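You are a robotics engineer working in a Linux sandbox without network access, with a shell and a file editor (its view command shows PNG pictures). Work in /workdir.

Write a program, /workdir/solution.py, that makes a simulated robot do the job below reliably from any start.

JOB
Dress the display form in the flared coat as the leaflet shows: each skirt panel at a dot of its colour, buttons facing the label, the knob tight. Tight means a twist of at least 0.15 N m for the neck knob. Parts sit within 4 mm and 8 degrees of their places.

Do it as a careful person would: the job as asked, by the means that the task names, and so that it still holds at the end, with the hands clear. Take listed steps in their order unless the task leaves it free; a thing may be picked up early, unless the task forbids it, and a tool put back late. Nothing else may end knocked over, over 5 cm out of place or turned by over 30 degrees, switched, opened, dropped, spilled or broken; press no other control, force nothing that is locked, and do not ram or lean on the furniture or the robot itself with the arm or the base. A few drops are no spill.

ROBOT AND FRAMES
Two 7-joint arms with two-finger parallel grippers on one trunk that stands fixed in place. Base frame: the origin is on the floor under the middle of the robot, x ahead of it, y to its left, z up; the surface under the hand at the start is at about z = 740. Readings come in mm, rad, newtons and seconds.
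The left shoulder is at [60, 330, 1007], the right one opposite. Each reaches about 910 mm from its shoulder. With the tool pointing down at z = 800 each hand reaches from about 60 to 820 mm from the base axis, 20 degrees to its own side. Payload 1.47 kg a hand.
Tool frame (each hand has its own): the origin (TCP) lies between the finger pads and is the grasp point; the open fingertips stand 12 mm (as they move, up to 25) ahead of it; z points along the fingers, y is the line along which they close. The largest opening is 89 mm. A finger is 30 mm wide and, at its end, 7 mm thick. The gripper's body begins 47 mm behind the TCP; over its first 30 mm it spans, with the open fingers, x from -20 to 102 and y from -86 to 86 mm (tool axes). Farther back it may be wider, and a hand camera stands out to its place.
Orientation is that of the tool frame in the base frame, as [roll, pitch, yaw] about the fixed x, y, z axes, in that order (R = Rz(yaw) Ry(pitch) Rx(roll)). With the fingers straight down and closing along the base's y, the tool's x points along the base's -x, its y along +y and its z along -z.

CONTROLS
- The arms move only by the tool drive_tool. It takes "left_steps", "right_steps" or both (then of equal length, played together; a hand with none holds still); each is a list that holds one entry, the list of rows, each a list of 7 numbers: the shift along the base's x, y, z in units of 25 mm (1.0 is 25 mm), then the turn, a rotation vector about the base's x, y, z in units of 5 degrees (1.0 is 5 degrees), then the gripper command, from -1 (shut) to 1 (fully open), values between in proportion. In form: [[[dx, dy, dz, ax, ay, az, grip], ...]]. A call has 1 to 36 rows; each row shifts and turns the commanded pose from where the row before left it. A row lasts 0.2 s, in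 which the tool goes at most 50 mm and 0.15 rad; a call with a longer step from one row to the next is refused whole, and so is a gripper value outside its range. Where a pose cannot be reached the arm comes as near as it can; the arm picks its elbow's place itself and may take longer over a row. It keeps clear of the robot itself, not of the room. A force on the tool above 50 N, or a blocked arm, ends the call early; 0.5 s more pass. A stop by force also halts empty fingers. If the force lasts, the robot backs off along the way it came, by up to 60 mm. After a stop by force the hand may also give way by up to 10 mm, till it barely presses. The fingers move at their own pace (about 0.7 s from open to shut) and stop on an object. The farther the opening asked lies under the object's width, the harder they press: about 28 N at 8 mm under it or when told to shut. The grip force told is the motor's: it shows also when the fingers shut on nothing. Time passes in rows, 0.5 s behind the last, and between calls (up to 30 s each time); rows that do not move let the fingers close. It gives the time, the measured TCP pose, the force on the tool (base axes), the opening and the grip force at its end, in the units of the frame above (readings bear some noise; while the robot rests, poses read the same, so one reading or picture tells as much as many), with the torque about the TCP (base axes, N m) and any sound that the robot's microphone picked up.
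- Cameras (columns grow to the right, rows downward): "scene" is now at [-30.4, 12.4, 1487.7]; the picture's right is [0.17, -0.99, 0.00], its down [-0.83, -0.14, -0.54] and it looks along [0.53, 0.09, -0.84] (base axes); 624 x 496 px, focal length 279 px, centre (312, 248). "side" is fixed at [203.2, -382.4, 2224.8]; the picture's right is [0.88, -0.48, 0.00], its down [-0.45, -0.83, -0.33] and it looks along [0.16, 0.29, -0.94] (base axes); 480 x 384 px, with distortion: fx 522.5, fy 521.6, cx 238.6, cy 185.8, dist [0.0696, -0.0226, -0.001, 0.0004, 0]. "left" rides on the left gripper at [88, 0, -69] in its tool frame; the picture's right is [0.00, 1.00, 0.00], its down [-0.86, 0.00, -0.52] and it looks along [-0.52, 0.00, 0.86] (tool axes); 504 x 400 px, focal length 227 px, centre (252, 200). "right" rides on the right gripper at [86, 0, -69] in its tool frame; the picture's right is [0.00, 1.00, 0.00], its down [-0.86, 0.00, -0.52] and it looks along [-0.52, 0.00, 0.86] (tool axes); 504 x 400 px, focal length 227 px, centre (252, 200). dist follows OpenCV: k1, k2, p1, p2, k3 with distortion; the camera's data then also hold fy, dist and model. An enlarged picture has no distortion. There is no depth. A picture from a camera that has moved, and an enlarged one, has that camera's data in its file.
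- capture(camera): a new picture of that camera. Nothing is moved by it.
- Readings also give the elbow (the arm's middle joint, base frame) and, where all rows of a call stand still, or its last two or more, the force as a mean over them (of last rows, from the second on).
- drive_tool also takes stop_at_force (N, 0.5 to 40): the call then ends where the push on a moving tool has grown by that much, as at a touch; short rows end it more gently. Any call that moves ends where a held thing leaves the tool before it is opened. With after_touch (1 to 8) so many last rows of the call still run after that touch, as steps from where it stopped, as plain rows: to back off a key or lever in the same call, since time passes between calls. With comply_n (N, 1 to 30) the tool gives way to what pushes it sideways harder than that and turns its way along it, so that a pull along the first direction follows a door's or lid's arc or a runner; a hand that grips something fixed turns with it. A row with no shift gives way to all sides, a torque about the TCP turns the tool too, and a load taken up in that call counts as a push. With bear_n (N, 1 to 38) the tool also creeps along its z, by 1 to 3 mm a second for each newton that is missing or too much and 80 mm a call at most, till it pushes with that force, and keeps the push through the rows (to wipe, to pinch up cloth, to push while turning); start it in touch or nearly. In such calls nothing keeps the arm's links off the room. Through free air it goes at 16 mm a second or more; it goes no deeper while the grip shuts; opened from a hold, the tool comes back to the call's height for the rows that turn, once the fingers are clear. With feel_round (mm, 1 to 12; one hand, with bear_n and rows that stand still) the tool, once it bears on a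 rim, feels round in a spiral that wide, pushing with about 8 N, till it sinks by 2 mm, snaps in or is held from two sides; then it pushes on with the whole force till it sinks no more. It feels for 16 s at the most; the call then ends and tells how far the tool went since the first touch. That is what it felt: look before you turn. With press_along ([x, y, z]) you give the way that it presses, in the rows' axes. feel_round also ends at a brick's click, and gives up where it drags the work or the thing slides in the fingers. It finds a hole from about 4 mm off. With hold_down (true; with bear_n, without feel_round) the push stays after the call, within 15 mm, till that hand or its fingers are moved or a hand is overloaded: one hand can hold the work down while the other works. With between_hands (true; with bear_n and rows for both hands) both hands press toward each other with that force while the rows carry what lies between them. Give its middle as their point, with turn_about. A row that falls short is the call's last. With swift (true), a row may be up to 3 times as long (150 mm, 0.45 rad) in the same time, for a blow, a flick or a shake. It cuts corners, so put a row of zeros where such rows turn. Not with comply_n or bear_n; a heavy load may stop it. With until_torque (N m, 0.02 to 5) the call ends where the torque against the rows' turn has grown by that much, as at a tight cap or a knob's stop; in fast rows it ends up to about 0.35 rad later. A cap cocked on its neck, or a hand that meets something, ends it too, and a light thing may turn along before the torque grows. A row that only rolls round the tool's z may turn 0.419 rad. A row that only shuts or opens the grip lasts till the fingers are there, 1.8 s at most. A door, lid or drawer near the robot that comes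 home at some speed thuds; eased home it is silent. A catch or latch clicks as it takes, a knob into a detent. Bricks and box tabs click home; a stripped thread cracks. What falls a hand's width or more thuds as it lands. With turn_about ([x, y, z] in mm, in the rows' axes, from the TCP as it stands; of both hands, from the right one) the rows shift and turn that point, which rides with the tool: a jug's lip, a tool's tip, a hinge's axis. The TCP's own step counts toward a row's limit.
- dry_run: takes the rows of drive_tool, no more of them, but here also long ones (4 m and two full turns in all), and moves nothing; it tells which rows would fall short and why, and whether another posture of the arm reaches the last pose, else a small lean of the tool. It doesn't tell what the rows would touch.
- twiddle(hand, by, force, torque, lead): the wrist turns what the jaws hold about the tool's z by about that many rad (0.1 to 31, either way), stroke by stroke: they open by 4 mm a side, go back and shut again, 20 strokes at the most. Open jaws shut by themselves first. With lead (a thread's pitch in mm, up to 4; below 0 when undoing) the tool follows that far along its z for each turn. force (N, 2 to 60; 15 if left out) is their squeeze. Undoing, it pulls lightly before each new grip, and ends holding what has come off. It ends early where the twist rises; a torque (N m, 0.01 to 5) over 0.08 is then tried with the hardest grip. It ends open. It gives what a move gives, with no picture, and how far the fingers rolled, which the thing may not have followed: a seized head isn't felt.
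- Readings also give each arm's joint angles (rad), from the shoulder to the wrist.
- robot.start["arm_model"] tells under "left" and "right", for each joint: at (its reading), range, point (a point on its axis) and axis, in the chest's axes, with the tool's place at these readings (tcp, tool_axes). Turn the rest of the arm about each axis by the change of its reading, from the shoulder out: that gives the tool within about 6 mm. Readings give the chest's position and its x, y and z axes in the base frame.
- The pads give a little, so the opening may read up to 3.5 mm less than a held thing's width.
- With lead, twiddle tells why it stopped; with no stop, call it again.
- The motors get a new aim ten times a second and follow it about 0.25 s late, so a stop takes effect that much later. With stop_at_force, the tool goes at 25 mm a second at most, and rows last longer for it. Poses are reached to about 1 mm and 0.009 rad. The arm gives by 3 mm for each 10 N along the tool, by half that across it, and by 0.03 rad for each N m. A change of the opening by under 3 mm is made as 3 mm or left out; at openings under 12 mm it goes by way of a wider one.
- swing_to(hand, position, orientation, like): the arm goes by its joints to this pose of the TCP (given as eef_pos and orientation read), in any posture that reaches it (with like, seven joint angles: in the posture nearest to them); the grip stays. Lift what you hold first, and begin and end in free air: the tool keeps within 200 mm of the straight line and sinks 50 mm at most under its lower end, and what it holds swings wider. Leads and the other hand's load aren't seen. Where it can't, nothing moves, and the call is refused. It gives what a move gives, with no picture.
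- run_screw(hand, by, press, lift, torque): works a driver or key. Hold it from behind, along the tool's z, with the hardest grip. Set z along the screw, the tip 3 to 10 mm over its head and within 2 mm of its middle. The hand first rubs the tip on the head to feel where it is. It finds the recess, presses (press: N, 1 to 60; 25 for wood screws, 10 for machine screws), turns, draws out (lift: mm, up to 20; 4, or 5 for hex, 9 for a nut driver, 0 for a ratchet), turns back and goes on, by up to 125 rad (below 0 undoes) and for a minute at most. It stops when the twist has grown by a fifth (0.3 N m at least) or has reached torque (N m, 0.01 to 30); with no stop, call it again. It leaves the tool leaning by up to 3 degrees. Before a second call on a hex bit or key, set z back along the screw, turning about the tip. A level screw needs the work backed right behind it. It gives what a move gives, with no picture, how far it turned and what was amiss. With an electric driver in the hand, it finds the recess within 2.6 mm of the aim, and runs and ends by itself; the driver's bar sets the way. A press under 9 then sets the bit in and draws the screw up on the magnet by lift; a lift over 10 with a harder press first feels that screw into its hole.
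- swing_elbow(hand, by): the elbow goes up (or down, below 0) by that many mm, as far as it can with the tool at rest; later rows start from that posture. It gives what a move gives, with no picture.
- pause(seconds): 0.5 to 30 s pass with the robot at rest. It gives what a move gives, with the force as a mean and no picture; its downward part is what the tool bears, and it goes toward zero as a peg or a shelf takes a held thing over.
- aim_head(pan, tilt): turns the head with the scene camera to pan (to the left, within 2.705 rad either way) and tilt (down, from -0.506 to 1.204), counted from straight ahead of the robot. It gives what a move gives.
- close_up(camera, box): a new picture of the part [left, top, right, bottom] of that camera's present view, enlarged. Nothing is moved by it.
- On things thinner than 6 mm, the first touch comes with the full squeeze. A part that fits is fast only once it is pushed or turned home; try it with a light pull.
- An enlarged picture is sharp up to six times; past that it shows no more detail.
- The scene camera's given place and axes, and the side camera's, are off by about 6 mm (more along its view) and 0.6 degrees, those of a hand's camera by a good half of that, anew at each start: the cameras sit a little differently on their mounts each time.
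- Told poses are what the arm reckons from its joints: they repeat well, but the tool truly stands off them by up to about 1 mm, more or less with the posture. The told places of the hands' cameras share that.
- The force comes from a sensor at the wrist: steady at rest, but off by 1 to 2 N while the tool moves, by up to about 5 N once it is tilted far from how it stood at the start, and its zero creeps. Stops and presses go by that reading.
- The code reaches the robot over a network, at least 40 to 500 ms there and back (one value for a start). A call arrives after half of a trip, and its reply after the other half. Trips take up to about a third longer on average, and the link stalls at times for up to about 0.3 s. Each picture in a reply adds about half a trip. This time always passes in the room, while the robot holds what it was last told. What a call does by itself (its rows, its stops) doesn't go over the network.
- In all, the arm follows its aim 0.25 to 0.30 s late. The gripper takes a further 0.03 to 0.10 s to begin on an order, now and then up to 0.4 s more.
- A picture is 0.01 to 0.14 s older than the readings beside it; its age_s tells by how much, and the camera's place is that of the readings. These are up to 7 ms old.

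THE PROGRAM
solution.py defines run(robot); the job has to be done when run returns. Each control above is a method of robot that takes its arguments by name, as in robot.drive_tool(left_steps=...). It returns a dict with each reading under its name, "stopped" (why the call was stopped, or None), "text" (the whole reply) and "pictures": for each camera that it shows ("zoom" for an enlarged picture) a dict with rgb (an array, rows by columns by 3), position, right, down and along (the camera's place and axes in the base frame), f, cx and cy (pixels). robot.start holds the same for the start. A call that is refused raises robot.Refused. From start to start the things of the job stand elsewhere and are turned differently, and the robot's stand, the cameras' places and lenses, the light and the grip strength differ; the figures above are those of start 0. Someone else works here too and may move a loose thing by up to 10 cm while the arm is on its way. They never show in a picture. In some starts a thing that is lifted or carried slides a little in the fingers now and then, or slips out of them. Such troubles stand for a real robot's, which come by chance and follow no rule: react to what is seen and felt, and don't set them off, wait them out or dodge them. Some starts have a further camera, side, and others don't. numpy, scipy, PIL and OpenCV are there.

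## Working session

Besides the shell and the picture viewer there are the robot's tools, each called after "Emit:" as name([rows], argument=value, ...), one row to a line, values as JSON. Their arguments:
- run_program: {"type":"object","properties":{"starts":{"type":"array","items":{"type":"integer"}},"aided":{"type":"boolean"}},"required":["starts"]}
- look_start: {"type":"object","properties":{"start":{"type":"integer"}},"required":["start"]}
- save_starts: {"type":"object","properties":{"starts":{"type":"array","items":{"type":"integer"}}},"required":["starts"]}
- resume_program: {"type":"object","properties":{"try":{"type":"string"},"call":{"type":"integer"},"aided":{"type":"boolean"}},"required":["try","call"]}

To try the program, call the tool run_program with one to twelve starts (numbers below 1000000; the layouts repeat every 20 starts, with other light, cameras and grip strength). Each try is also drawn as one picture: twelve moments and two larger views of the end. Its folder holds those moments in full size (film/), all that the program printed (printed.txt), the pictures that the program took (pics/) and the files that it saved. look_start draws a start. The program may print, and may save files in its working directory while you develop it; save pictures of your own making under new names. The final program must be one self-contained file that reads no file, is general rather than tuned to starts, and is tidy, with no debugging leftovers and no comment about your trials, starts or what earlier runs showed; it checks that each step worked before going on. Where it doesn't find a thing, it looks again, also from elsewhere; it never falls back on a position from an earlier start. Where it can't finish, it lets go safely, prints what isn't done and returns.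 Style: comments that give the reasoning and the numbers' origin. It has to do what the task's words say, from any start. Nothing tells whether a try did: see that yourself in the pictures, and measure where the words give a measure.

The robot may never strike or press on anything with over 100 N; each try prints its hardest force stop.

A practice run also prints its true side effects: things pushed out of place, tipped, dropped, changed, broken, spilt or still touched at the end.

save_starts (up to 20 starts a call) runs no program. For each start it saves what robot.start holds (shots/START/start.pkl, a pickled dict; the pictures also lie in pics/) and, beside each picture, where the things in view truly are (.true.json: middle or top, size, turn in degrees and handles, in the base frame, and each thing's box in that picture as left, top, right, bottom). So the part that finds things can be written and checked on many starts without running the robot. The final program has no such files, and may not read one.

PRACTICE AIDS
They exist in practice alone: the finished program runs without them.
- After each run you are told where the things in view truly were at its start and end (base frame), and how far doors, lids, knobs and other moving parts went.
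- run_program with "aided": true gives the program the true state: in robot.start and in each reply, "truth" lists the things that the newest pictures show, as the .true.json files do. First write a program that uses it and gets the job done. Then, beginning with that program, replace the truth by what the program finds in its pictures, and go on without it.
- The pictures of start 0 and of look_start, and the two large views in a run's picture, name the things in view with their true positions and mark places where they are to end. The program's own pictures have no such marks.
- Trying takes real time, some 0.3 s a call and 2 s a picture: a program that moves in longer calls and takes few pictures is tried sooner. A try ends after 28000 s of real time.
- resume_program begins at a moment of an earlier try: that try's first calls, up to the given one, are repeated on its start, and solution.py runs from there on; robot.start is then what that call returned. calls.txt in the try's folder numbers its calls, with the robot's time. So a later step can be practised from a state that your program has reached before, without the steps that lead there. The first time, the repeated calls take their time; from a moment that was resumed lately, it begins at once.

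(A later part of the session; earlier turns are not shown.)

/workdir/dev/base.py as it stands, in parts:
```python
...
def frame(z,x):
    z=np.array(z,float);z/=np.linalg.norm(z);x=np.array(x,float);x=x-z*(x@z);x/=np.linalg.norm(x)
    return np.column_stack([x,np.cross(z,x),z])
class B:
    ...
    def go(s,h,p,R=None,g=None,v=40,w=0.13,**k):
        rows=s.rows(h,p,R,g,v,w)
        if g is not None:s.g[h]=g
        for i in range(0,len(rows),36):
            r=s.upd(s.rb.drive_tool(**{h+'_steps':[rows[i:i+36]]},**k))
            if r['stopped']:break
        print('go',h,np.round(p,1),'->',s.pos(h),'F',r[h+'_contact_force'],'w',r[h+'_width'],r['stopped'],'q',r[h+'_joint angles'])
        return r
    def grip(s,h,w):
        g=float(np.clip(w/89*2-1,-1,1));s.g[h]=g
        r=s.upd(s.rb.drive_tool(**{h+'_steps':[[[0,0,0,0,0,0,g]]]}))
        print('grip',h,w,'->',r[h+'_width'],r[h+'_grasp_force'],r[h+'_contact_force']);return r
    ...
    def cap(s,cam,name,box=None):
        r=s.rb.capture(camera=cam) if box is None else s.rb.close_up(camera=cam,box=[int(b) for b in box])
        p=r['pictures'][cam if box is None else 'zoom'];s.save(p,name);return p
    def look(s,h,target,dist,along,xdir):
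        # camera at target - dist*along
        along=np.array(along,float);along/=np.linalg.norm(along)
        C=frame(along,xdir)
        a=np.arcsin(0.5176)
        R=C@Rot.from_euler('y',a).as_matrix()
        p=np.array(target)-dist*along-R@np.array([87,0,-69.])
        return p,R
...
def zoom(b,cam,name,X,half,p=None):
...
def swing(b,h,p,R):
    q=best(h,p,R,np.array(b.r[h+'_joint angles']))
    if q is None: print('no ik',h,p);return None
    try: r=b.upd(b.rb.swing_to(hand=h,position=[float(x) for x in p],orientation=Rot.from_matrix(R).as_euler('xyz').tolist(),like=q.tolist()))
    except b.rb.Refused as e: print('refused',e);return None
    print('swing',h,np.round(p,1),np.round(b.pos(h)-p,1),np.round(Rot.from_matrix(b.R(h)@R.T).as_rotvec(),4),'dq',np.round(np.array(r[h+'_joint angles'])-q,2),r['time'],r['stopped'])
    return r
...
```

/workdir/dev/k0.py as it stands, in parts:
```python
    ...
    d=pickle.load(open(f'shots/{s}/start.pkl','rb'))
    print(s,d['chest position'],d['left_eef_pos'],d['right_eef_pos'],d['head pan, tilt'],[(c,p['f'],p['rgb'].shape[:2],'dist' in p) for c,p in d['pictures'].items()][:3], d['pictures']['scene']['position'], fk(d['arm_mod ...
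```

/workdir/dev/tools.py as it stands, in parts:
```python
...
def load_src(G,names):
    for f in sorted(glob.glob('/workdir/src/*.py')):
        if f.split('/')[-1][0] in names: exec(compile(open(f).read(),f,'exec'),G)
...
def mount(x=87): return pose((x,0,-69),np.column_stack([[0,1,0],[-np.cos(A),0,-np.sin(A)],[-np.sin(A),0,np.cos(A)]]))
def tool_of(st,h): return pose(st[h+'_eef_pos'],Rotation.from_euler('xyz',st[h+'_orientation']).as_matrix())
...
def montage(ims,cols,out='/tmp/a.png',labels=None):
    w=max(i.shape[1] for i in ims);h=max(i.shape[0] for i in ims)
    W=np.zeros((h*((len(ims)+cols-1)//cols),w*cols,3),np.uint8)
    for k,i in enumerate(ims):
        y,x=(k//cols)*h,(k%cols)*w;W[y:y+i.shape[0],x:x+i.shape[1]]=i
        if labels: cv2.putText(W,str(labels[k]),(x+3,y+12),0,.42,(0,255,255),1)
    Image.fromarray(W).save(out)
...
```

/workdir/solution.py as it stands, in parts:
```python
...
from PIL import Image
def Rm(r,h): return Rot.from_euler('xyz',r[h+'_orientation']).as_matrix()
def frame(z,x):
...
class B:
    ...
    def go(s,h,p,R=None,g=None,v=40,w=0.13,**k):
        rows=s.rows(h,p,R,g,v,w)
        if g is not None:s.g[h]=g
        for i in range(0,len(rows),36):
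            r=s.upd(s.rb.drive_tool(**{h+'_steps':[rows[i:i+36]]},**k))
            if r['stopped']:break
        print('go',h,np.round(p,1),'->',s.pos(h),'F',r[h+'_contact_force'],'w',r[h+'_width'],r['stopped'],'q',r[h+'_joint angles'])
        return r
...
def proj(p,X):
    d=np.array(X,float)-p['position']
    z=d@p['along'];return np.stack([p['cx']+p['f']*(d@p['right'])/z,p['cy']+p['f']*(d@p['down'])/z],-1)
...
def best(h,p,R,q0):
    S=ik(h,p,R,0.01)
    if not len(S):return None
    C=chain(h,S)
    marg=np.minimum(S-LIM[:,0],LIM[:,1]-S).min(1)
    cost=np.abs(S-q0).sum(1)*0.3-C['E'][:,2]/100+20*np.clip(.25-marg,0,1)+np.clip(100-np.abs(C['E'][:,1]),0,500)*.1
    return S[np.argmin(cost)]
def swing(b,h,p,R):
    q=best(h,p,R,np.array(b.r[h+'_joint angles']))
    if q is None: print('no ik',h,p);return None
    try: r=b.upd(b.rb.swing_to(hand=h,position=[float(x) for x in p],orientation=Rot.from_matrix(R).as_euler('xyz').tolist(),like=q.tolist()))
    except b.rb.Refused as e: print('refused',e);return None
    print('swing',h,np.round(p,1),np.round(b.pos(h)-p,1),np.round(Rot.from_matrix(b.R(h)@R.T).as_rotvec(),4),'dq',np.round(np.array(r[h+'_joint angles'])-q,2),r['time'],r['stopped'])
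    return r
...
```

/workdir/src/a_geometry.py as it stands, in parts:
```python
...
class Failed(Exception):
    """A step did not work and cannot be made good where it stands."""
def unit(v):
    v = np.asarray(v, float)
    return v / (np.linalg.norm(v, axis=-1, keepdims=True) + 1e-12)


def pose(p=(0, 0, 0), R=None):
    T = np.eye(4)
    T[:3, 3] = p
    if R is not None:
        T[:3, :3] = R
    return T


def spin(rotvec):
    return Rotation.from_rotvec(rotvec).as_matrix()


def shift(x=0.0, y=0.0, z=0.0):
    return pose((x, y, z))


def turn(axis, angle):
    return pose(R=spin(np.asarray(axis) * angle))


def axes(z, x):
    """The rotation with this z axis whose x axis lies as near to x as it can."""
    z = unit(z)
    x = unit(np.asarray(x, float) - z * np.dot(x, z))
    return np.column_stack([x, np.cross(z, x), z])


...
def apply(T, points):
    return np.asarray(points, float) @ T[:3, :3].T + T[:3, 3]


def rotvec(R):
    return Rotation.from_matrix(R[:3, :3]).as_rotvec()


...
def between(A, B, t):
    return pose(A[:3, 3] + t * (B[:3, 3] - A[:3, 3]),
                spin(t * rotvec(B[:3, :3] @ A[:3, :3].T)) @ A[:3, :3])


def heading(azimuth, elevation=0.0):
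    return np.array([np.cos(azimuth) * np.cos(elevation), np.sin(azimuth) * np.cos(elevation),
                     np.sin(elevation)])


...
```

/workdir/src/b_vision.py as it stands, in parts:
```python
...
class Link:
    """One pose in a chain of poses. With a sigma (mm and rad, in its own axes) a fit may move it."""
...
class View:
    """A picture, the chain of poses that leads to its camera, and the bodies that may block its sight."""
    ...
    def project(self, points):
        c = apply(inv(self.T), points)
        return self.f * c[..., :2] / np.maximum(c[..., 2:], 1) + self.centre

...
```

View /tmp/a.png

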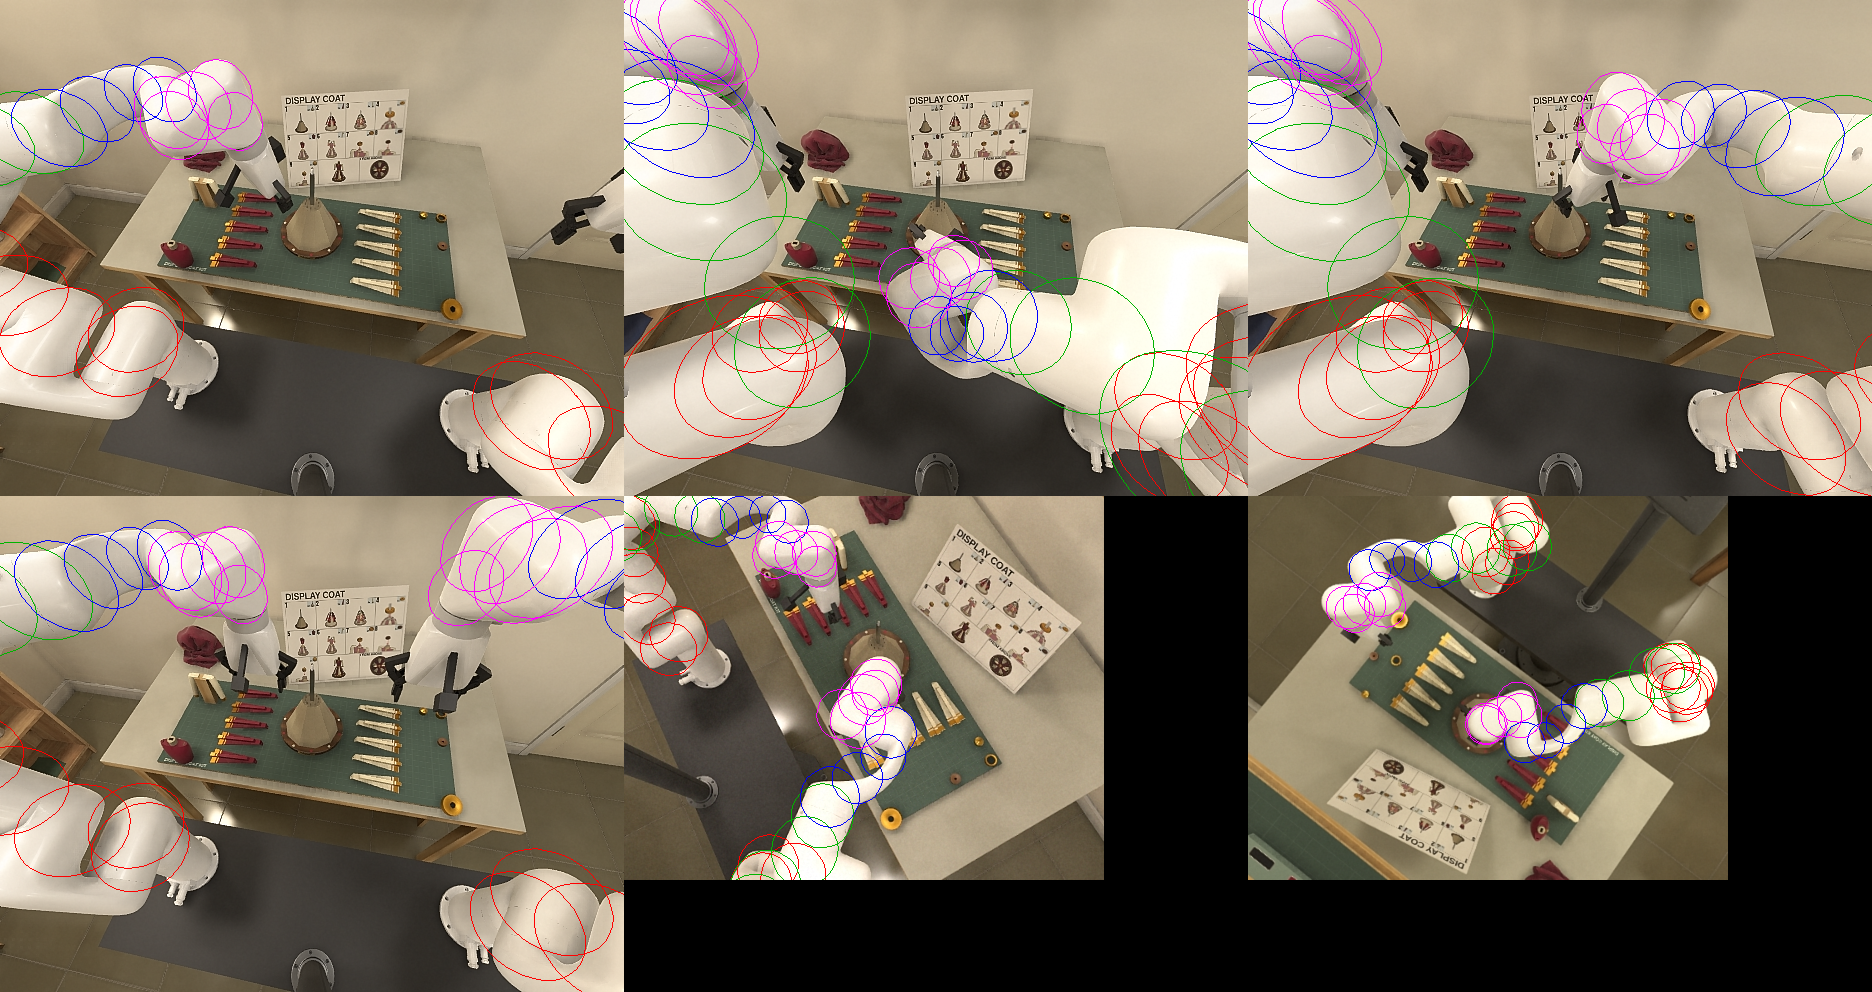

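```bash
cd /workdir; cat dev/base.py > solution.py; cat >> solution.py <<'E'
def run(robot):
    b=B(robot)
    D=frame([0,0,-1],[-1,0,0])
    sv=b.save
    def save(p,name):
        p=dict(p);p['st']={k:v for k,v in b.r.items() if k not in('pictures','truth','arm_model')};sv(p,name)
    b.save=save
    b.go('right',[300,-300,1130],D)
    L=np.array([330,130,1080.])
    b.go('left',L,D)
    p,R=b.look('right',L+[0,0,50],330,[0,1,0],[0,0,1])
    swing(b,'right',p,R)
    for i,(yaw,w) in enumerate([(0,89),(-45,89),(-90,89),(-90,45),(-90,11),(-180,11)]):
        b.go('left',L,Rot.from_euler('z',np.radians(-yaw)).as_matrix()@D);b.grip('left',w)
        zoom(b,'right',f'g{i}',L+[0,0,70],170);zoom(b,'right',f'gz{i}',L+[0,0,5],75)
        if i in(2,3,4): b.cap('left',f'own{i}')
    r=robot.capture(camera='left');print(r.keys())
E
```

```text
(no output)
```

Emit:
run_program(starts=[0])

```text
start 0: the program crashed; ended at 5 s after 6 calls; force stops 0; side effects: none; picture: runs/005_start0/film.png
truly, at the start (base frame, mm): skirt panel middle [358.0, 323.0, 755.0], turned 180.0 degrees; skirt panel middle [424.0, 323.0, 755.0], turned 180.0 degrees; skirt panel middle [490.0, 323.0, 755.0], turned 180.0 degrees; skirt panel middle [556.0, 323.0, 755.0], turned 180.0 degrees; skirt panel middle [622.0, 323.0, 755.0], turned 180.0 degrees; skirt panel middle [358.0, -103.0, 755.0], turned 0.0 degrees; skirt panel middle [424.0, -103.0, 755.0], turned 0.0 degrees; skirt panel middle [490.0, -103.0, 755.0], turned 0.0 degrees; skirt panel middle [556.0, -103.0, 755.0], turned 0.0 degrees; skirt panel middle [622.0, -103.0, 755.0], turned 0.0 degrees; coat sleeve middle [570.0, 507.0, 816.0], turned 90.0 degrees; coat sleeve middle [570.0, 443.0,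 816.0], turned -90.0 degrees; waist belt middle [320.0, -313.0, 754.0], turned -35.0 degrees; coat bodice middle [337.0, 472.0, 799.0], turned 92.0 degrees; stand collar middle [644.0, -308.0, 755.0], turned -28.0 degrees; neck disc middle [530.0, -305.0, 753.0], turned -5.0 degrees
truly, at the end (base frame, mm): skirt panel middle [358.0, 323.0, 755.0], turned 180.0 degrees; skirt panel middle [424.0, 323.0, 755.0], turned 180.0 degrees; skirt panel middle [490.0, 323.0, 755.0], turned 180.0 degrees; skirt panel middle [556.0, 323.0, 755.0], turned 180.0 degrees; skirt panel middle [622.0, 323.0, 755.0], turned 180.0 degrees; skirt panel middle [358.0, -103.0, 755.0], turned 0.0 degrees; skirt panel middle [424.0, -103.0, 755.0], turned 0.0 degrees; skirt panel middle [490.0, -103.0, 755.0], turned 0.0 degrees; skirt panel middle [556.0, -103.0, 755.0], turned 0.0 degrees; skirt panel middle [622.0, -103.0, 755.0], turned 0.0 degrees; coat sleeve middle [570.0, 507.0, 816.0], turned 90.0 degrees; coat sleeve middle [570.0, 443.0, 816.0], turned -90.0 degrees; waist belt middle [320.0, -313.0, 754.0], turned -35.0 degrees; coat bodice middle [337.0, 472.0, 799.0], turned 92.0 degrees; stand collar middle [644.0, -308.0, 755.0], turned -28.0 degrees; neck disc middle [530.0, -305.0, 753.0], turned -5.0 degrees
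go right [ 300 -300 1130] -> [ 299.4 -300.5 1129.4] F [-0.2, -0.2, 0.3] w 88.7 None q [0.862, -0.869, -0.379, 2.189, -0.291, 1.775, -2.592]
go left [ 330.  130. 1080.] -> [ 329.7  130.1 1079.3] F [0.1, 0.1, 0.2] w 88.7 None q [1.484, -0.627, -0.6, 2.161, -0.342, 1.524, -2.147]
refused it found no way there; nothing moved
go left [ 330.  130. 1080.] -> [ 329.9  129.8 1081. ] F [0.0, -0.3, 0.2] w 88.7 None q [1.487, -0.623, -0.607, 2.15, -0.333, 1.529, -2.152]
grip left 89 -> 88.7 0.1 [0.0, -0.3, -0.1]
Traceback (most recent call last):
  File "solution.py", line 91, in run
    zoom(b,'right',f'g{i}',L+[0,0,70],170);zoom(b,'right',f'gz{i}',L+[0,0,5],75)
    ~~~~^^^^^^^^^^^^^^^^^^^^^^^^^^^^^^^^^^
  File "solution.py", line 59, in zoom
    return b.cap(cam,name,[max(0,u[0]-r),max(0,u[1]-r*H/W),min(W,u[0]+r),min(H,u[1]+r*H/W)])
           ~~~~~^^^^^^^^^^^^^^^^^^^^^^^^^^^^^^^^^^^^^^^^^^^^^^^^^^^^^^^^^^^^^^^^^^^^^^^^^^^^
  File "solution.py", line 38, in cap
    r=s.rb.capture(camera=cam) if box is None else s.rb.close_up(camera=cam,box=[int(b) for b in box])
                                                   ~~~~~~~~~~~~~^^^^^^^^^^^^^^^^^^^^^^^^^^^^^^^^^^^^^^
Refused: 828 is not a number from 0 to 504
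```

```bash
cd /workdir; cat > src/d_arm.py <<'E'
# ---------------------------------------------------------------------------------------------
# The arms: kinematics, clearance and motion
# ---------------------------------------------------------------------------------------------

def block(T, half):
    """An obstacle, given as its distance from points: a box about the pose T."""
    back = inv(T)

    def distance(points):
        out = np.abs(apply(back, points)) - half
        return np.linalg.norm(np.maximum(out, 0), axis=-1) + np.minimum(out.max(-1), 0)
    return distance


def column(T, r0, r1, height):
    """An obstacle: a cone or cylinder that stands on the pose T."""
    back, slope = inv(T), height / np.hypot(height, r0 - r1)

    def distance(points):
        p = apply(back, points)
        side = (np.hypot(p[..., 0], p[..., 1]) - np.interp(p[..., 2], (0, height), (r0, r1))) * slope
        end = np.maximum(-p[..., 2], p[..., 2] - height)
        return np.hypot(np.maximum(side, 0), np.maximum(end, 0)) + np.minimum(np.maximum(side, end), 0)
    return distance


def clearance(balls, obstacles):
    """The least gap between balls (..., n, 4: centre and radius) and the obstacles."""
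    least = np.full(balls.shape[:-2], 500.0)
    for distance in obstacles:
        least = np.minimum(least, (distance(balls[..., :3]) - balls[..., 3]).min(-1))
    return least


def ball_gap(a, b):
    d = np.linalg.norm(a[..., :, None, :3] - b[..., None, :, :3], axis=-1)
    return (d - a[..., :, None, 3] - b[..., None, :, 3]).min((-1, -2))


def carried(balls, R, p):
    centres = np.einsum("...ij,nj->...ni", R, balls[:, :3]) + p[..., None, :]
    return np.concatenate([centres, np.broadcast_to(balls[:, 3:], centres.shape[:-1] + (1,))], -1)


def about(axis, angle):
    """Rotations about the y (1) or the z (2) axis for an array of angles."""
    i, j = (axis + 1) % 3, (axis + 2) % 3
    R = np.zeros(np.shape(angle) + (3, 3))
    R[..., axis, axis] = 1
    R[..., i, i] = R[..., j, j] = np.cos(angle)
    R[..., j, i], R[..., i, j] = np.sin(angle), -np.sin(angle)
    return R


OPEN = 89.0


def tip(width):
    """How far the fingertips stand ahead of the TCP. They ride on 55 mm cranks, which gives the
    12 mm (open) to 25 mm of the robot's description."""
    return np.sqrt(55.0 ** 2 - (width / 2 - 9.0) ** 2) - 30.0


def hand_balls(width):
    """Balls that cover the gripper, in the tool's axes; small ones at the fingers, which work close."""
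    end, balls = tip(width), [(0, 0, -135, 42), (88, 0, -69, 22), (72, 0, -92, 16), (52, 0, -114, 16)]
    for s in (-1, 1):
        y = s * width / 2
        balls += [(0, s * 18, -108, 39), (0, s * 24, -80, 31), (0, s * 16, -64, 25),
                  (0, y + s * 26, end - 61, 18), (0, y + s * 13, end - 46, 17),
                  (0, y / 2 + s * 31, end / 2 - 76, 20)]
        balls += [(x, y + s * r, end - back, r) for x in (-12, -6, 0, 6, 12)
                  for back, r in ((3, 3.6), (9, 3.9), (16, 4.5), (24, 5.2), (32, 6))]
    return np.array(balls, float)


class Arm:
    # The links at zero joint angles, as the arm model in robot.start gives them: shoulder to elbow,
    # elbow to wrist, wrist to TCP. The odd joints turn about z, the even ones about y.
    UPPER, FORE, HAND = np.array([[52.5, 0, 293], [-77.5, 0, 342.5], [-76, 0, 247]])
    FLIP = np.diag([-1.0, -1, 1])
    # Balls that cover the right arm's links, drawn from pictures; the left arm is its mirror image.
    BALLS = [np.array(b, float) for b in (
        [(0, -30, 100, 80), (0, 0, 170, 62), (25, 0, 235, 60), (52, 0, 293, 62)],
        [(0, -75, 0, 58), (-45, -60, 50, 60), (-77, -20, 110, 58), (-77, 0, 170, 52)],
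        [(0, -5, -140, 50), (0, -42, -100, 42), (0, -70, -50, 38), (0, -60, 0, 46)],
        [(0, -5, 0, 48), (0, 18, 0, 44), (-40, 0, 5, 46), (-76, 0, 0, 46), (-76, 0, 35, 46), (-76, 0, 70, 43)])]

    def __init__(self, rig, name):
        self.rig, self.name = rig, name
        model = rig.now["arm_model"][name]
        self.side = 1 if name == "left" else -1
        self.shoulder = np.add(rig.now["chest position"], model["point"][0])
        self.limits = np.array(model["range"]).T
        self.signs = np.where(np.arange(7) % 2, 1.0, np.sign(model["axis"][0][2]))
        self.order = OPEN               # the opening last asked for
        self.load = np.zeros((0, 4))    # balls round what the hand holds, in the tool's axes
        # The camera's mount, as the first picture tells it, good to some mm and 0.4 degrees.
        self.mount = Link(inv(self.tool) @ camera_pose(rig.now["pictures"][name]), (4.0, 0.007))

    def reading(self, what):
        return np.array(self.rig.now[f"{self.name}_{what}"], float)

    @property
    def tool(self):
        return pose(self.reading("eef_pos"), Rotation.from_euler("xyz", self.reading("orientation")).as_matrix())

    @property
    def q(self):
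        return self.reading("joint angles")

    @property
    def width(self):
        return float(self.reading("width"))

    @property
    def other(self):
        return self.rig.arms["right" if self.name == "left" else "left"]

    # --- kinematics

    def frames(self, q):
        """For postures (..., 7): the axes after each joint, and elbow, wrist, TCP and tool axes."""
        q, R = np.asarray(q) * self.signs, [np.eye(3)]
        for j in range(7):
            R.append(R[-1] @ about(1 if j % 2 else 2, q[..., j]))
        elbow = self.shoulder + R[3] @ self.UPPER
        wrist = elbow + R[4] @ self.FORE
        return R, elbow, wrist, wrist + R[6] @ self.HAND, R[7] @ self.FLIP

    def tool_at(self, q):
        return pose(*self.frames(q)[3:])

    def postures(self, T, step=0.025):
        """All postures that reach T. The last joint is stepped through its range. That fixes the
        wrist, its distance gives the elbow's angle, and the forearm has to be square to joint 6."""
        q7 = np.arange(*self.limits[:, 6], step)
        R6 = T[:3, :3] @ self.FLIP @ about(2, -q7)
        wrist = T[:3, 3] - R6 @ self.HAND - self.shoulder
        a, b, d = np.linalg.norm(self.UPPER), np.linalg.norm(self.FORE), np.linalg.norm(wrist, axis=1)
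        bend = (d * d - a * a - b * b) / (2 * a * b)
        q7, R6, wrist, d, bend = (v[np.abs(bend) < 1] for v in (q7, R6, wrist, d, bend))
        q4 = np.arccos(bend) + np.arctan2(*self.UPPER[::2]) - np.arctan2(*self.FORE[::2])
        line = (about(1, -q4) @ self.UPPER + self.FORE) / d[:, None]
        u, axis6 = unit(wrist), R6[:, :, 1]
        part = np.sum(u * axis6, 1)
        across = unit(axis6 - part[:, None] * u)
        cos = -line[:, 2] * part / (line[:, 0] * np.sqrt(1.000001 - part ** 2))
        found = []
        for way in (1, -1):
            m = cos[:, None] * across + way * np.sqrt(np.clip(1 - cos * cos, 0, 1))[:, None] * np.cross(u, across)
            z4, x4 = line[:, 2:] * u + line[:, :1] * m, line[:, :1] * u - line[:, 2:] * m
            R4 = np.stack([x4, np.cross(z4, x4), z4], -1)
            R3, M = R4 @ about(1, -q4), np.swapaxes(R4, 1, 2) @ R6
            for s in (1, -1):
                q = self.signs * np.column_stack([
                    np.arctan2(s * R3[:, 1, 2], s * R3[:, 0, 2]), s * np.arccos(np.clip(R3[:, 2, 2], -1, 1)),
                    np.arctan2(s * R3[:, 2, 1], -s * R3[:, 2, 0]), q4, np.arctan2(-M[:, 0, 1], M[:, 1, 1]),
                    np.arctan2(-M[:, 2, 0], M[:, 2, 2]), q7])
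                found.append(q[(np.abs(cos) <= 1) & (self.slack(q) > 0.06)])
        return np.concatenate(found)

    def slack(self, q):
        return np.minimum(q - self.limits[0], self.limits[1] - q).min(-1)

    def link_balls(self, q):
        R, elbow, wrist, _, _ = self.frames(q)
        bases = (np.broadcast_to(self.shoulder, elbow.shape), elbow, wrist, wrist)
        return np.concatenate([carried(b * [1, -self.side, 1, 1], R[3 + i], bases[i])
                               for i, b in enumerate(self.BALLS)], -2)

    def rough_balls(self, q):
        """The links and four balls for the hand: enough to keep the robot clear of itself."""
        hand = np.array([(0, 0, -110, 58), (88, 0, -69, 24), (0, 48, -35, 52), (0, -48, -35, 52)], float)
        _, _, _, p, R = self.frames(q)
        return np.concatenate([self.link_balls(q), carried(hand, R, p)], -2)

    def room_for_links(self, q, obstacles, other=True):
        """The least gap between the links and the room, or within the robot, for postures (n, 7)."""
        balls = self.rough_balls(q)
        trunk = [column(pose(self.shoulder - 300 * Z), 75, 90, 370)]
        mast = [column(shift(-45, 0, 700), 55, 55, 900), column(shift(-30, 0, 1400), 130, 130, 250)]
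        gaps = [clearance(balls[:, :-4], obstacles), clearance(balls, mast), clearance(balls[:, 8:], trunk),
                ball_gap(balls[:, -4:], balls[:, :11]), ball_gap(balls[:, 12:], balls[:, :3])]
        if other:
            gaps.append(ball_gap(balls, self.other.rough_balls(self.other.q)) - 15)
        return np.min(gaps, 0)

    def best_postures(self, T, obstacles, near=None, other=True, count=1):
        """The most comfortable clear postures at T with their costs: far from the joints' limits and
        from singular postures, the elbow up, and not far from the posture near."""
        q = self.postures(T)
        if not len(q):
            return []
        R, elbow, wrist, p, _ = self.frames(q)
        cost = (12 * np.clip(0.35 - self.slack(q), 0, 1) + 5 * np.clip(0.85 - q[:, 3], 0, 1)
                + np.clip(1150 - elbow[:, 2], 0, 500) / 120 + np.clip(200 - self.side * elbow[:, 1], 0, 500) / 100)
        if near is not None:
            cost += 0.25 * np.abs(q - near).sum(1)
        order = np.argsort(cost)
        order = np.r_[order[:24:2], order[24::max(1, len(q) // 30)]]
        q, cost = q[order], cost[order]
        joints = np.stack([R[j + 1][order][:, :, 1 if j % 2 else 2] for j in range(7)], 1)
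        pivots = np.stack([np.broadcast_to(self.shoulder, (len(q), 3))] * 3
                          + [elbow[order], wrist[order], wrist[order], p[order]], 1)
        jacobian = np.concatenate([np.cross(joints, T[:3, 3] - pivots) / 300, joints], -1)
        room = self.room_for_links(q, obstacles, other)
        cost += 25 * np.clip(0.15 - np.linalg.svd(jacobian, compute_uv=False)[:, -1], 0, 1)
        cost += np.clip(45 - room, 0, 45) / 15
        chosen = []
        for i in np.argsort(cost):
            if room[i] > 10 and all(np.abs(q[i] - c).max() > 0.7 for c, _ in chosen) and len(chosen) < count:
                chosen.append((q[i], cost[i]))
        return chosen

    def follow(self, q, T, obstacles, other=True):
        """The posture in which a straight move from q arrives at T, or None if it can't get there."""
        start = self.tool_at(q)
        distance, angle = gap(start, T)
        n = int(max(distance / 45, angle / 0.3)) + 1
        for i in range(1, n + 1):
            options = self.postures(between(start, T, i / n), 0.015)
            if not len(options):
                return None
            moved = np.linalg.norm(options - q, axis=1)
            q = options[moved.argmin()]
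            if moved.min() > 0.75 or self.room_for_links(q[None], obstacles, other)[0] < 6:
                return None
        return q

    # --- motion

    def _way_is_clear(self, a, b, obstacles, margins):
        """margins: the gaps to keep for hand and links at a, on the way, and at b."""
        n = int(np.abs(b - a) @ [700, 700, 500, 550, 300, 320, 110] / 22) + 3
        q = a + np.linspace(0, 1, n)[:, None] * (b - a)
        _, _, _, p, R = self.frames(q)
        hand = carried(np.vstack([hand_balls(self.width), self.load]), R, p)
        room = np.minimum(clearance(hand, obstacles), self.room_for_links(q, obstacles))
        from_a, from_b = (np.abs(q - end).sum(1) * 40 for end in (a, b))
        return np.all(room >= np.minimum(margins[1], np.minimum(margins[0] + from_a, margins[2] + from_b)))

    def route(self, goal, obstacles):
        """Postures that lead from here to the goal with 25 mm to spare, or None. The space above the
        table is free, so a point or two on the way, tried at random, is enough."""
        start, rng = self.q, np.random.default_rng(0)

        def room(q):
            _, _, _, p, R = self.frames(q[None])
            hand = carried(np.vstack([hand_balls(self.width), self.load]), R, p)
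            return min(clearance(hand, obstacles)[0], self.room_for_links(q[None], obstacles)[0])

        first, last = room(start) - 2, room(goal) - 2
        if self._way_is_clear(start, goal, obstacles, (first, 25, last)):
            return [goal]
        from_start, to_goal = [], []
        for i in range(500):
            via = start + rng.uniform(-0.1, 1.1) * (goal - start) + rng.normal(size=7) * min(0.15 + i / 150, 1.0)
            if self.slack(via) < 0.15 or via[3] < 0.7 or room(via) < 50:
                continue
            leaves = self._way_is_clear(start, via, obstacles, (first, 25, 25))
            arrives = self._way_is_clear(via, goal, obstacles, (25, 25, last))
            if leaves and arrives:
                return [via, goal]
            for a, b in [(via, b) for b in to_goal[-4:] if leaves] + [(a, via) for a in from_start[-4:] if arrives]:
                if self._way_is_clear(a, b, obstacles, (25, 25, 25)):
                    return [a, b, goal]
            from_start += [via] * bool(leaves)
            to_goal += [via] * bool(arrives)
        return None

    def swing(self, goal, obstacles):
        """Goes to a posture. swing_to chooses its own way once the joints' straight way strays or
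        sinks too far, so the route is cut into legs that stay well inside those bounds."""
        route = self.route(goal, obstacles)
        if route is None:
            raise Failed(f"no clear way for the {self.name} arm")
        for end in route:
            left = 1.0
            while left > 0:
                start, share = self.q, 1.0
                while True:
                    p = self.frames(start + np.linspace(0, share, 15)[:, None] * (end - start))[3]
                    strays = np.linalg.norm(p - np.linspace(p[0], p[-1], 15), axis=1).max()
                    if strays < 110 and p[:, 2].min() > min(p[0, 2], p[-1, 2]) - 25:
                        break
                    share *= 0.8
                share = 1.0 if share == 1 else 1 / np.ceil(1 / share)
                q = start + share * (end - start)
                T = self.tool_at(q)
                try:
                    reply = self.rig.call("swing_to", hand=self.name, position=T[:3, 3].tolist(), like=q.tolist(),
                                          orientation=Rotation.from_matrix(T[:3, :3]).as_euler("xyz").tolist())
                except self.rig.robot.Refused as refusal:
                    raise Failed(f"the {self.name} arm's swing was refused: {refusal}")
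                if reply["stopped"] or np.abs(self.q - q).max() > 0.7:
                    raise Failed(f"the {self.name} arm's swing ended early: {reply['stopped']}")
                left = 1 - share

    def drive(self, steps, **options):
        """Plays steps (shift in mm, rotation vector in rad) at the opening last asked for."""
        rows = [[*(s[:3] / 25), *(s[3:] / (5 * DEG)), 2 * self.order / OPEN - 1] for s in np.array(steps, float)]
        for i in range(0, len(rows), 36):
            reply = self.rig.call("drive_tool", **{f"{self.name}_steps": [np.array(rows[i:i + 36]).tolist()]}, **options)
            if reply["stopped"]:
                break
        return reply

    def move(self, T, speed=120.0, **options):
        """A straight move of the tool at about so many mm a second."""
        here = self.tool
        step = np.r_[T[:3, 3] - here[:3, 3], rotvec(T[:3, :3] @ here[:3, :3].T)]
        n = int(max(np.linalg.norm(step[:3]) / (0.2 * speed), np.linalg.norm(step[3:]) / 0.12)) + 1
        return self.drive([step / n] * n, **options)

    def grip(self, width):
        self.order = float(np.clip(width, 0, OPEN))
        self.drive([np.zeros(6)])
        return self.width


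def camera_pose(picture):
    return pose(picture["position"], axes(picture["along"], picture["right"]))


class Rig:
    """The robot with its newest readings."""

    def __init__(self, robot):
        self.robot, self.now = robot, dict(robot.start)
        self.arms = {name: Arm(self, name) for name in HANDS}

    def call(self, control, **arguments):
        reply = getattr(self.robot, control)(**arguments)
        self.now.update(reply)
        return reply
E
cat > dev/explore.py <<'E'
import pickle
from PIL import Image
np.set_printoptions(precision=2,suppress=True,linewidth=170)
def xsave(rig,p,name):
    p=dict(p);p['st']={k:v for k,v in rig.now.items() if k not in('pictures','truth','arm_model')}
    Image.fromarray(p['rgb']).save(name+'.png');pickle.dump(p,open(name+'.pkl','wb'))
def xcap(rig,h,name,P=None,half=None):
    if P is None: p=rig.call('capture',camera=h)['pictures'][h]
    else:
        a=rig.arms[h];c=apply(inv(a.tool@a.mount.T),P);u=227.3*c[:2]/c[2]+[252,200];r=max(42,227.3*half/c[2])
        bx=np.clip([u[0]-r,u[1]-r*.794,u[0]+r,u[1]+r*.794],0,[504,400,504,400])
        p=rig.call('close_up',camera=h,box=[int(b) for b in bx])['pictures']['zoom']
    xsave(rig,p,name);return p
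def xview(rig,h,P,dist,az,el,obs,rolls=range(0,360,30)):
    a=rig.arms[h];n=heading(az*DEG,el*DEG);best=None
    for r in rolls:
        C=pose(np.array(P)+dist*n,axes(-n,np.cross(Z+[1e-3,0,0],n)))@turn(Z,r*DEG);T=C@inv(a.mount.T)
        if clearance(carried(np.vstack([hand_balls(a.width),a.load]),T[:3,:3],T[:3,3]),obs)<15:continue
        for q,c in a.best_postures(T,obs,a.q):
            if best is None or c<best[1]:best=(q,c)
    if best is None:print('no view',h,P,az,el);return False
    try:a.swing(best[0],obs)
    except Failed as e:print('FAILED',e);return False
    return True
def xobs(F,extra=()):
    F=np.array([*F,749.])
    return [lambda p:p[...,2]-765,column(pose(F),100,27,150),column(pose(F),10,10,272),block(pose(F+[60,365,60]),np.array([15,60,60])),
      block(pose(F+[310,0,100]),np.array([140,260,130])),column(pose(F+[250,430,0]),110,110,120),*extra]
E
cat > dev/mk.sh <<'E'
#!/bin/bash
# mk.sh letters tail-file...
cd /workdir; L=$1; shift
: > solution.py
for f in src/*.py; do b=$(basename $f); if [[ $L == *${b:0:1}* ]]; then cat $f >> solution.py; printf '\n\n' >> solution.py; fi; done
cat "$@" >> solution.py
E
chmod +x dev/mk.sh
cat > dev/t1.py <<'E'
def run(robot):
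    rig=Rig(robot);L=rig.arms['left'];R=rig.arms['right']
    obs=xobs((510,110),[column(shift(337,472,749),45,45,100)])
    D=axes(-Z,-X);P=np.array([330,130,1120.])
    R.move(pose((300,-350,1130),D));L.move(pose(P,D))
    xview(rig,'right',P+[0,0,40],300,-90,-10,obs)
    for i,(yaw,w) in enumerate([(0,89),(45,89),(90,89),(90,45),(90,11),(180,11)]):
        L.move(pose(P,spin(Z*yaw*DEG)@D));L.grip(w)
        xcap(rig,'right',f'g{i}',P+[0,0,70],170);xcap(rig,'right',f'gz{i}',P+[0,0,5],75)
        if i in(2,3,4): xcap(rig,'left',f'own{i}')
    print(robot.capture(camera='left').keys())
    L.grip(89);R.move(shift(0,-150,0)@R.tool)
    def views(h,name,P,half,L):
        for i,(d,az,el) in enumerate(L):
            if xview(rig,h,P,d,az,el,obs):xcap(rig,h,f'{name}{i}',P,half)
    views('left','bod',(337,472,800),75,[(230,0,88),(230,0,30),(230,-90,25),(230,-45,50),(230,180,50),(230,-135,20),(230,-20,15)])
    views('left','bodtop',(337,472,840),42,[(180,0,88),(180,-90,50)])
    views('left','slv',(570,475,815),85,[(230,180,80),(230,180,15),(230,140,35),(230,220,40),(250,-100,35)])
    views('left','red',(424,323,755),80,[(200,180,85),(200,-100,45)])
    L.swing(L.best_postures(pose((300,400,1100),D),obs,L.q)[0][0],obs)
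    views('right','pan',(358,-103,755),80,[(200,180,88),(200,180,45),(200,180,25),(200,100,40),(200,-90,45),(200,140,30),(200,-140,30)])
    views('right','tab',(358,-42,755),25,[(160,120,35),(160,180,25),(160,-90,70)])
    views('right','knob',(645,-265,760),60,[(180,180,75),(180,180,30),(180,130,35)])
    views('right','disc',(530,-305,755),30,[(160,180,85),(160,180,30),(160,-90,40)])
    views('right','belt',(320,-313,755),45,[(160,180,85),(160,90,30),(160,-90,40)])
    R.swing(R.best_postures(pose((300,-400,1100),D),obs,R.q)[0][0],obs)
E
dev/mk.sh abd dev/explore.py dev/t1.py
```

```text
(no output)
```

Emit:
run_program(starts=[0])

```text
start 0: the program ran to its end; ended at 157 s after 124 calls; force stops 0; side effects: none; picture: runs/006_start0/film.png
truly, at the start (base frame, mm): skirt panel middle [358.0, 323.0, 755.0], turned 180.0 degrees; skirt panel middle [424.0, 323.0, 755.0], turned 180.0 degrees; skirt panel middle [490.0, 323.0, 755.0], turned 180.0 degrees; skirt panel middle [556.0, 323.0, 755.0], turned 180.0 degrees; skirt panel middle [622.0, 323.0, 755.0], turned 180.0 degrees; skirt panel middle [358.0, -103.0, 755.0], turned 0.0 degrees; skirt panel middle [424.0, -103.0, 755.0], turned 0.0 degrees; skirt panel middle [490.0, -103.0, 755.0], turned 0.0 degrees; skirt panel middle [556.0, -103.0, 755.0], turned 0.0 degrees; skirt panel middle [622.0, -103.0, 755.0], turned 0.0 degrees; coat sleeve middle [570.0, 507.0, 816.0], turned 90.0 degrees; coat sleeve middle [570.0, 443.0, 816.0], turned -90.0 degrees; waist belt middle [320.0, -313.0, 754.0], turned -35.0 degrees; coat bodice middle [337.0, 472.0, 799.0], turned 92.0 degrees; stand collar middle [644.0, -308.0, 755.0], turned -28.0 degrees; neck disc middle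 [530.0, -305.0, 753.0], turned -5.0 degrees
truly, at the end (base frame, mm): skirt panel middle [358.0, 323.0, 755.0], turned 180.0 degrees; skirt panel middle [424.0, 323.0, 755.0], turned 180.0 degrees; skirt panel middle [490.0, 323.0, 755.0], turned 180.0 degrees; skirt panel middle [556.0, 323.0, 755.0], turned 180.0 degrees; skirt panel middle [622.0, 323.0, 755.0], turned 180.0 degrees; skirt panel middle [358.0, -103.0, 755.0], turned 0.0 degrees; skirt panel middle [424.0, -103.0, 755.0], turned 0.0 degrees; skirt panel middle [490.0, -103.0, 755.0], turned 0.0 degrees; skirt panel middle [556.0, -103.0, 755.0], turned 0.0 degrees; skirt panel middle [622.0, -103.0, 755.0], turned 0.0 degrees; coat sleeve middle [570.0, 507.0, 816.0], turned 90.0 degrees; coat sleeve middle [570.0, 443.0, 816.0], turned -90.0 degrees; waist belt middle [320.0, -313.0, 754.0], turned -35.0 degrees; coat bodice middle [337.0, 472.0, 799.0], turned 92.0 degrees; stand collar middle [644.0, -308.0, 755.0], turned -28.0 degrees; neck disc middle [530.0, -305.0, 753.0], turned -5.0 degrees
dict_keys(['stopped', 'text', 'taken', 'pictures'])
no view left (337, 472, 800) -20 15
no view left (570, 475, 815) 180 15
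```

```bash
cd /workdir; cat >> dev/tools.py <<'E'
load_src(globals(),'d')
HE0={'left':mount()@pose((-.96,4.7,-3.2),spin(np.array([-2,-2,1])/1000)),'right':mount()@pose((.48,.36,-7.6),spin(np.array([6,-2,2])/1000))}
def lv(run,name,h,he,sig=(.5,.0015)):
    p=pickle.load(open(f'/workdir/runs/{run}/{name}.pkl','rb'));v=View(p,[Link(tool_of(p['st'],h),sig),he[h]]);v.st=p['st'];return v
def circles(im,v,balls,s=1,col=(0,255,255)):
    for b in balls:
        c,r=b[:3],b[3];a=np.linspace(0,6.3,40);R=axes(unit(c-v.T[:3,3]),Z+.1);pts=c+r*(np.outer(np.cos(a),R[:,0])+np.outer(np.sin(a),R[:,1]))
        cv2.polylines(im,[(v.project(pts)*s).round().astype(np.int32)],False,col,1)
E
cat > /tmp/g.py <<'E'
exec(open('/workdir/dev/tools.py').read())
he={h:Link(HE0[h]) for h in HANDS};ims=[]
br=lambda im:(255*(im/255.)**.6).astype(np.uint8)
for n in['g0','g2','g4','gz0','gz2','gz4']:
    v=lv('006_start0',n,'right',he);T=tool_of(v.st,'left');im=br(v.rgb);print(v.st['left_width'])
    B=hand_balls(v.st['left_width']);
    if 'z' not in n:circles(im,v,carried(B[B[:,3]>7],T[:3,:3],T[:3,3]))
    else:circles(im,v,carried(B[(B[:,3]<7)&(B[:,1]>0)],T[:3,:3],T[:3,3]))
    ims.append(im)
for n in['own2','own3','own4']: ims.append(br(lv('006_start0',n,'left',he).rgb))
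montage(ims,3)
E
python3 /tmp/g.py
```

```text
88.7
88.7
10.8
88.7
88.7
10.8
```

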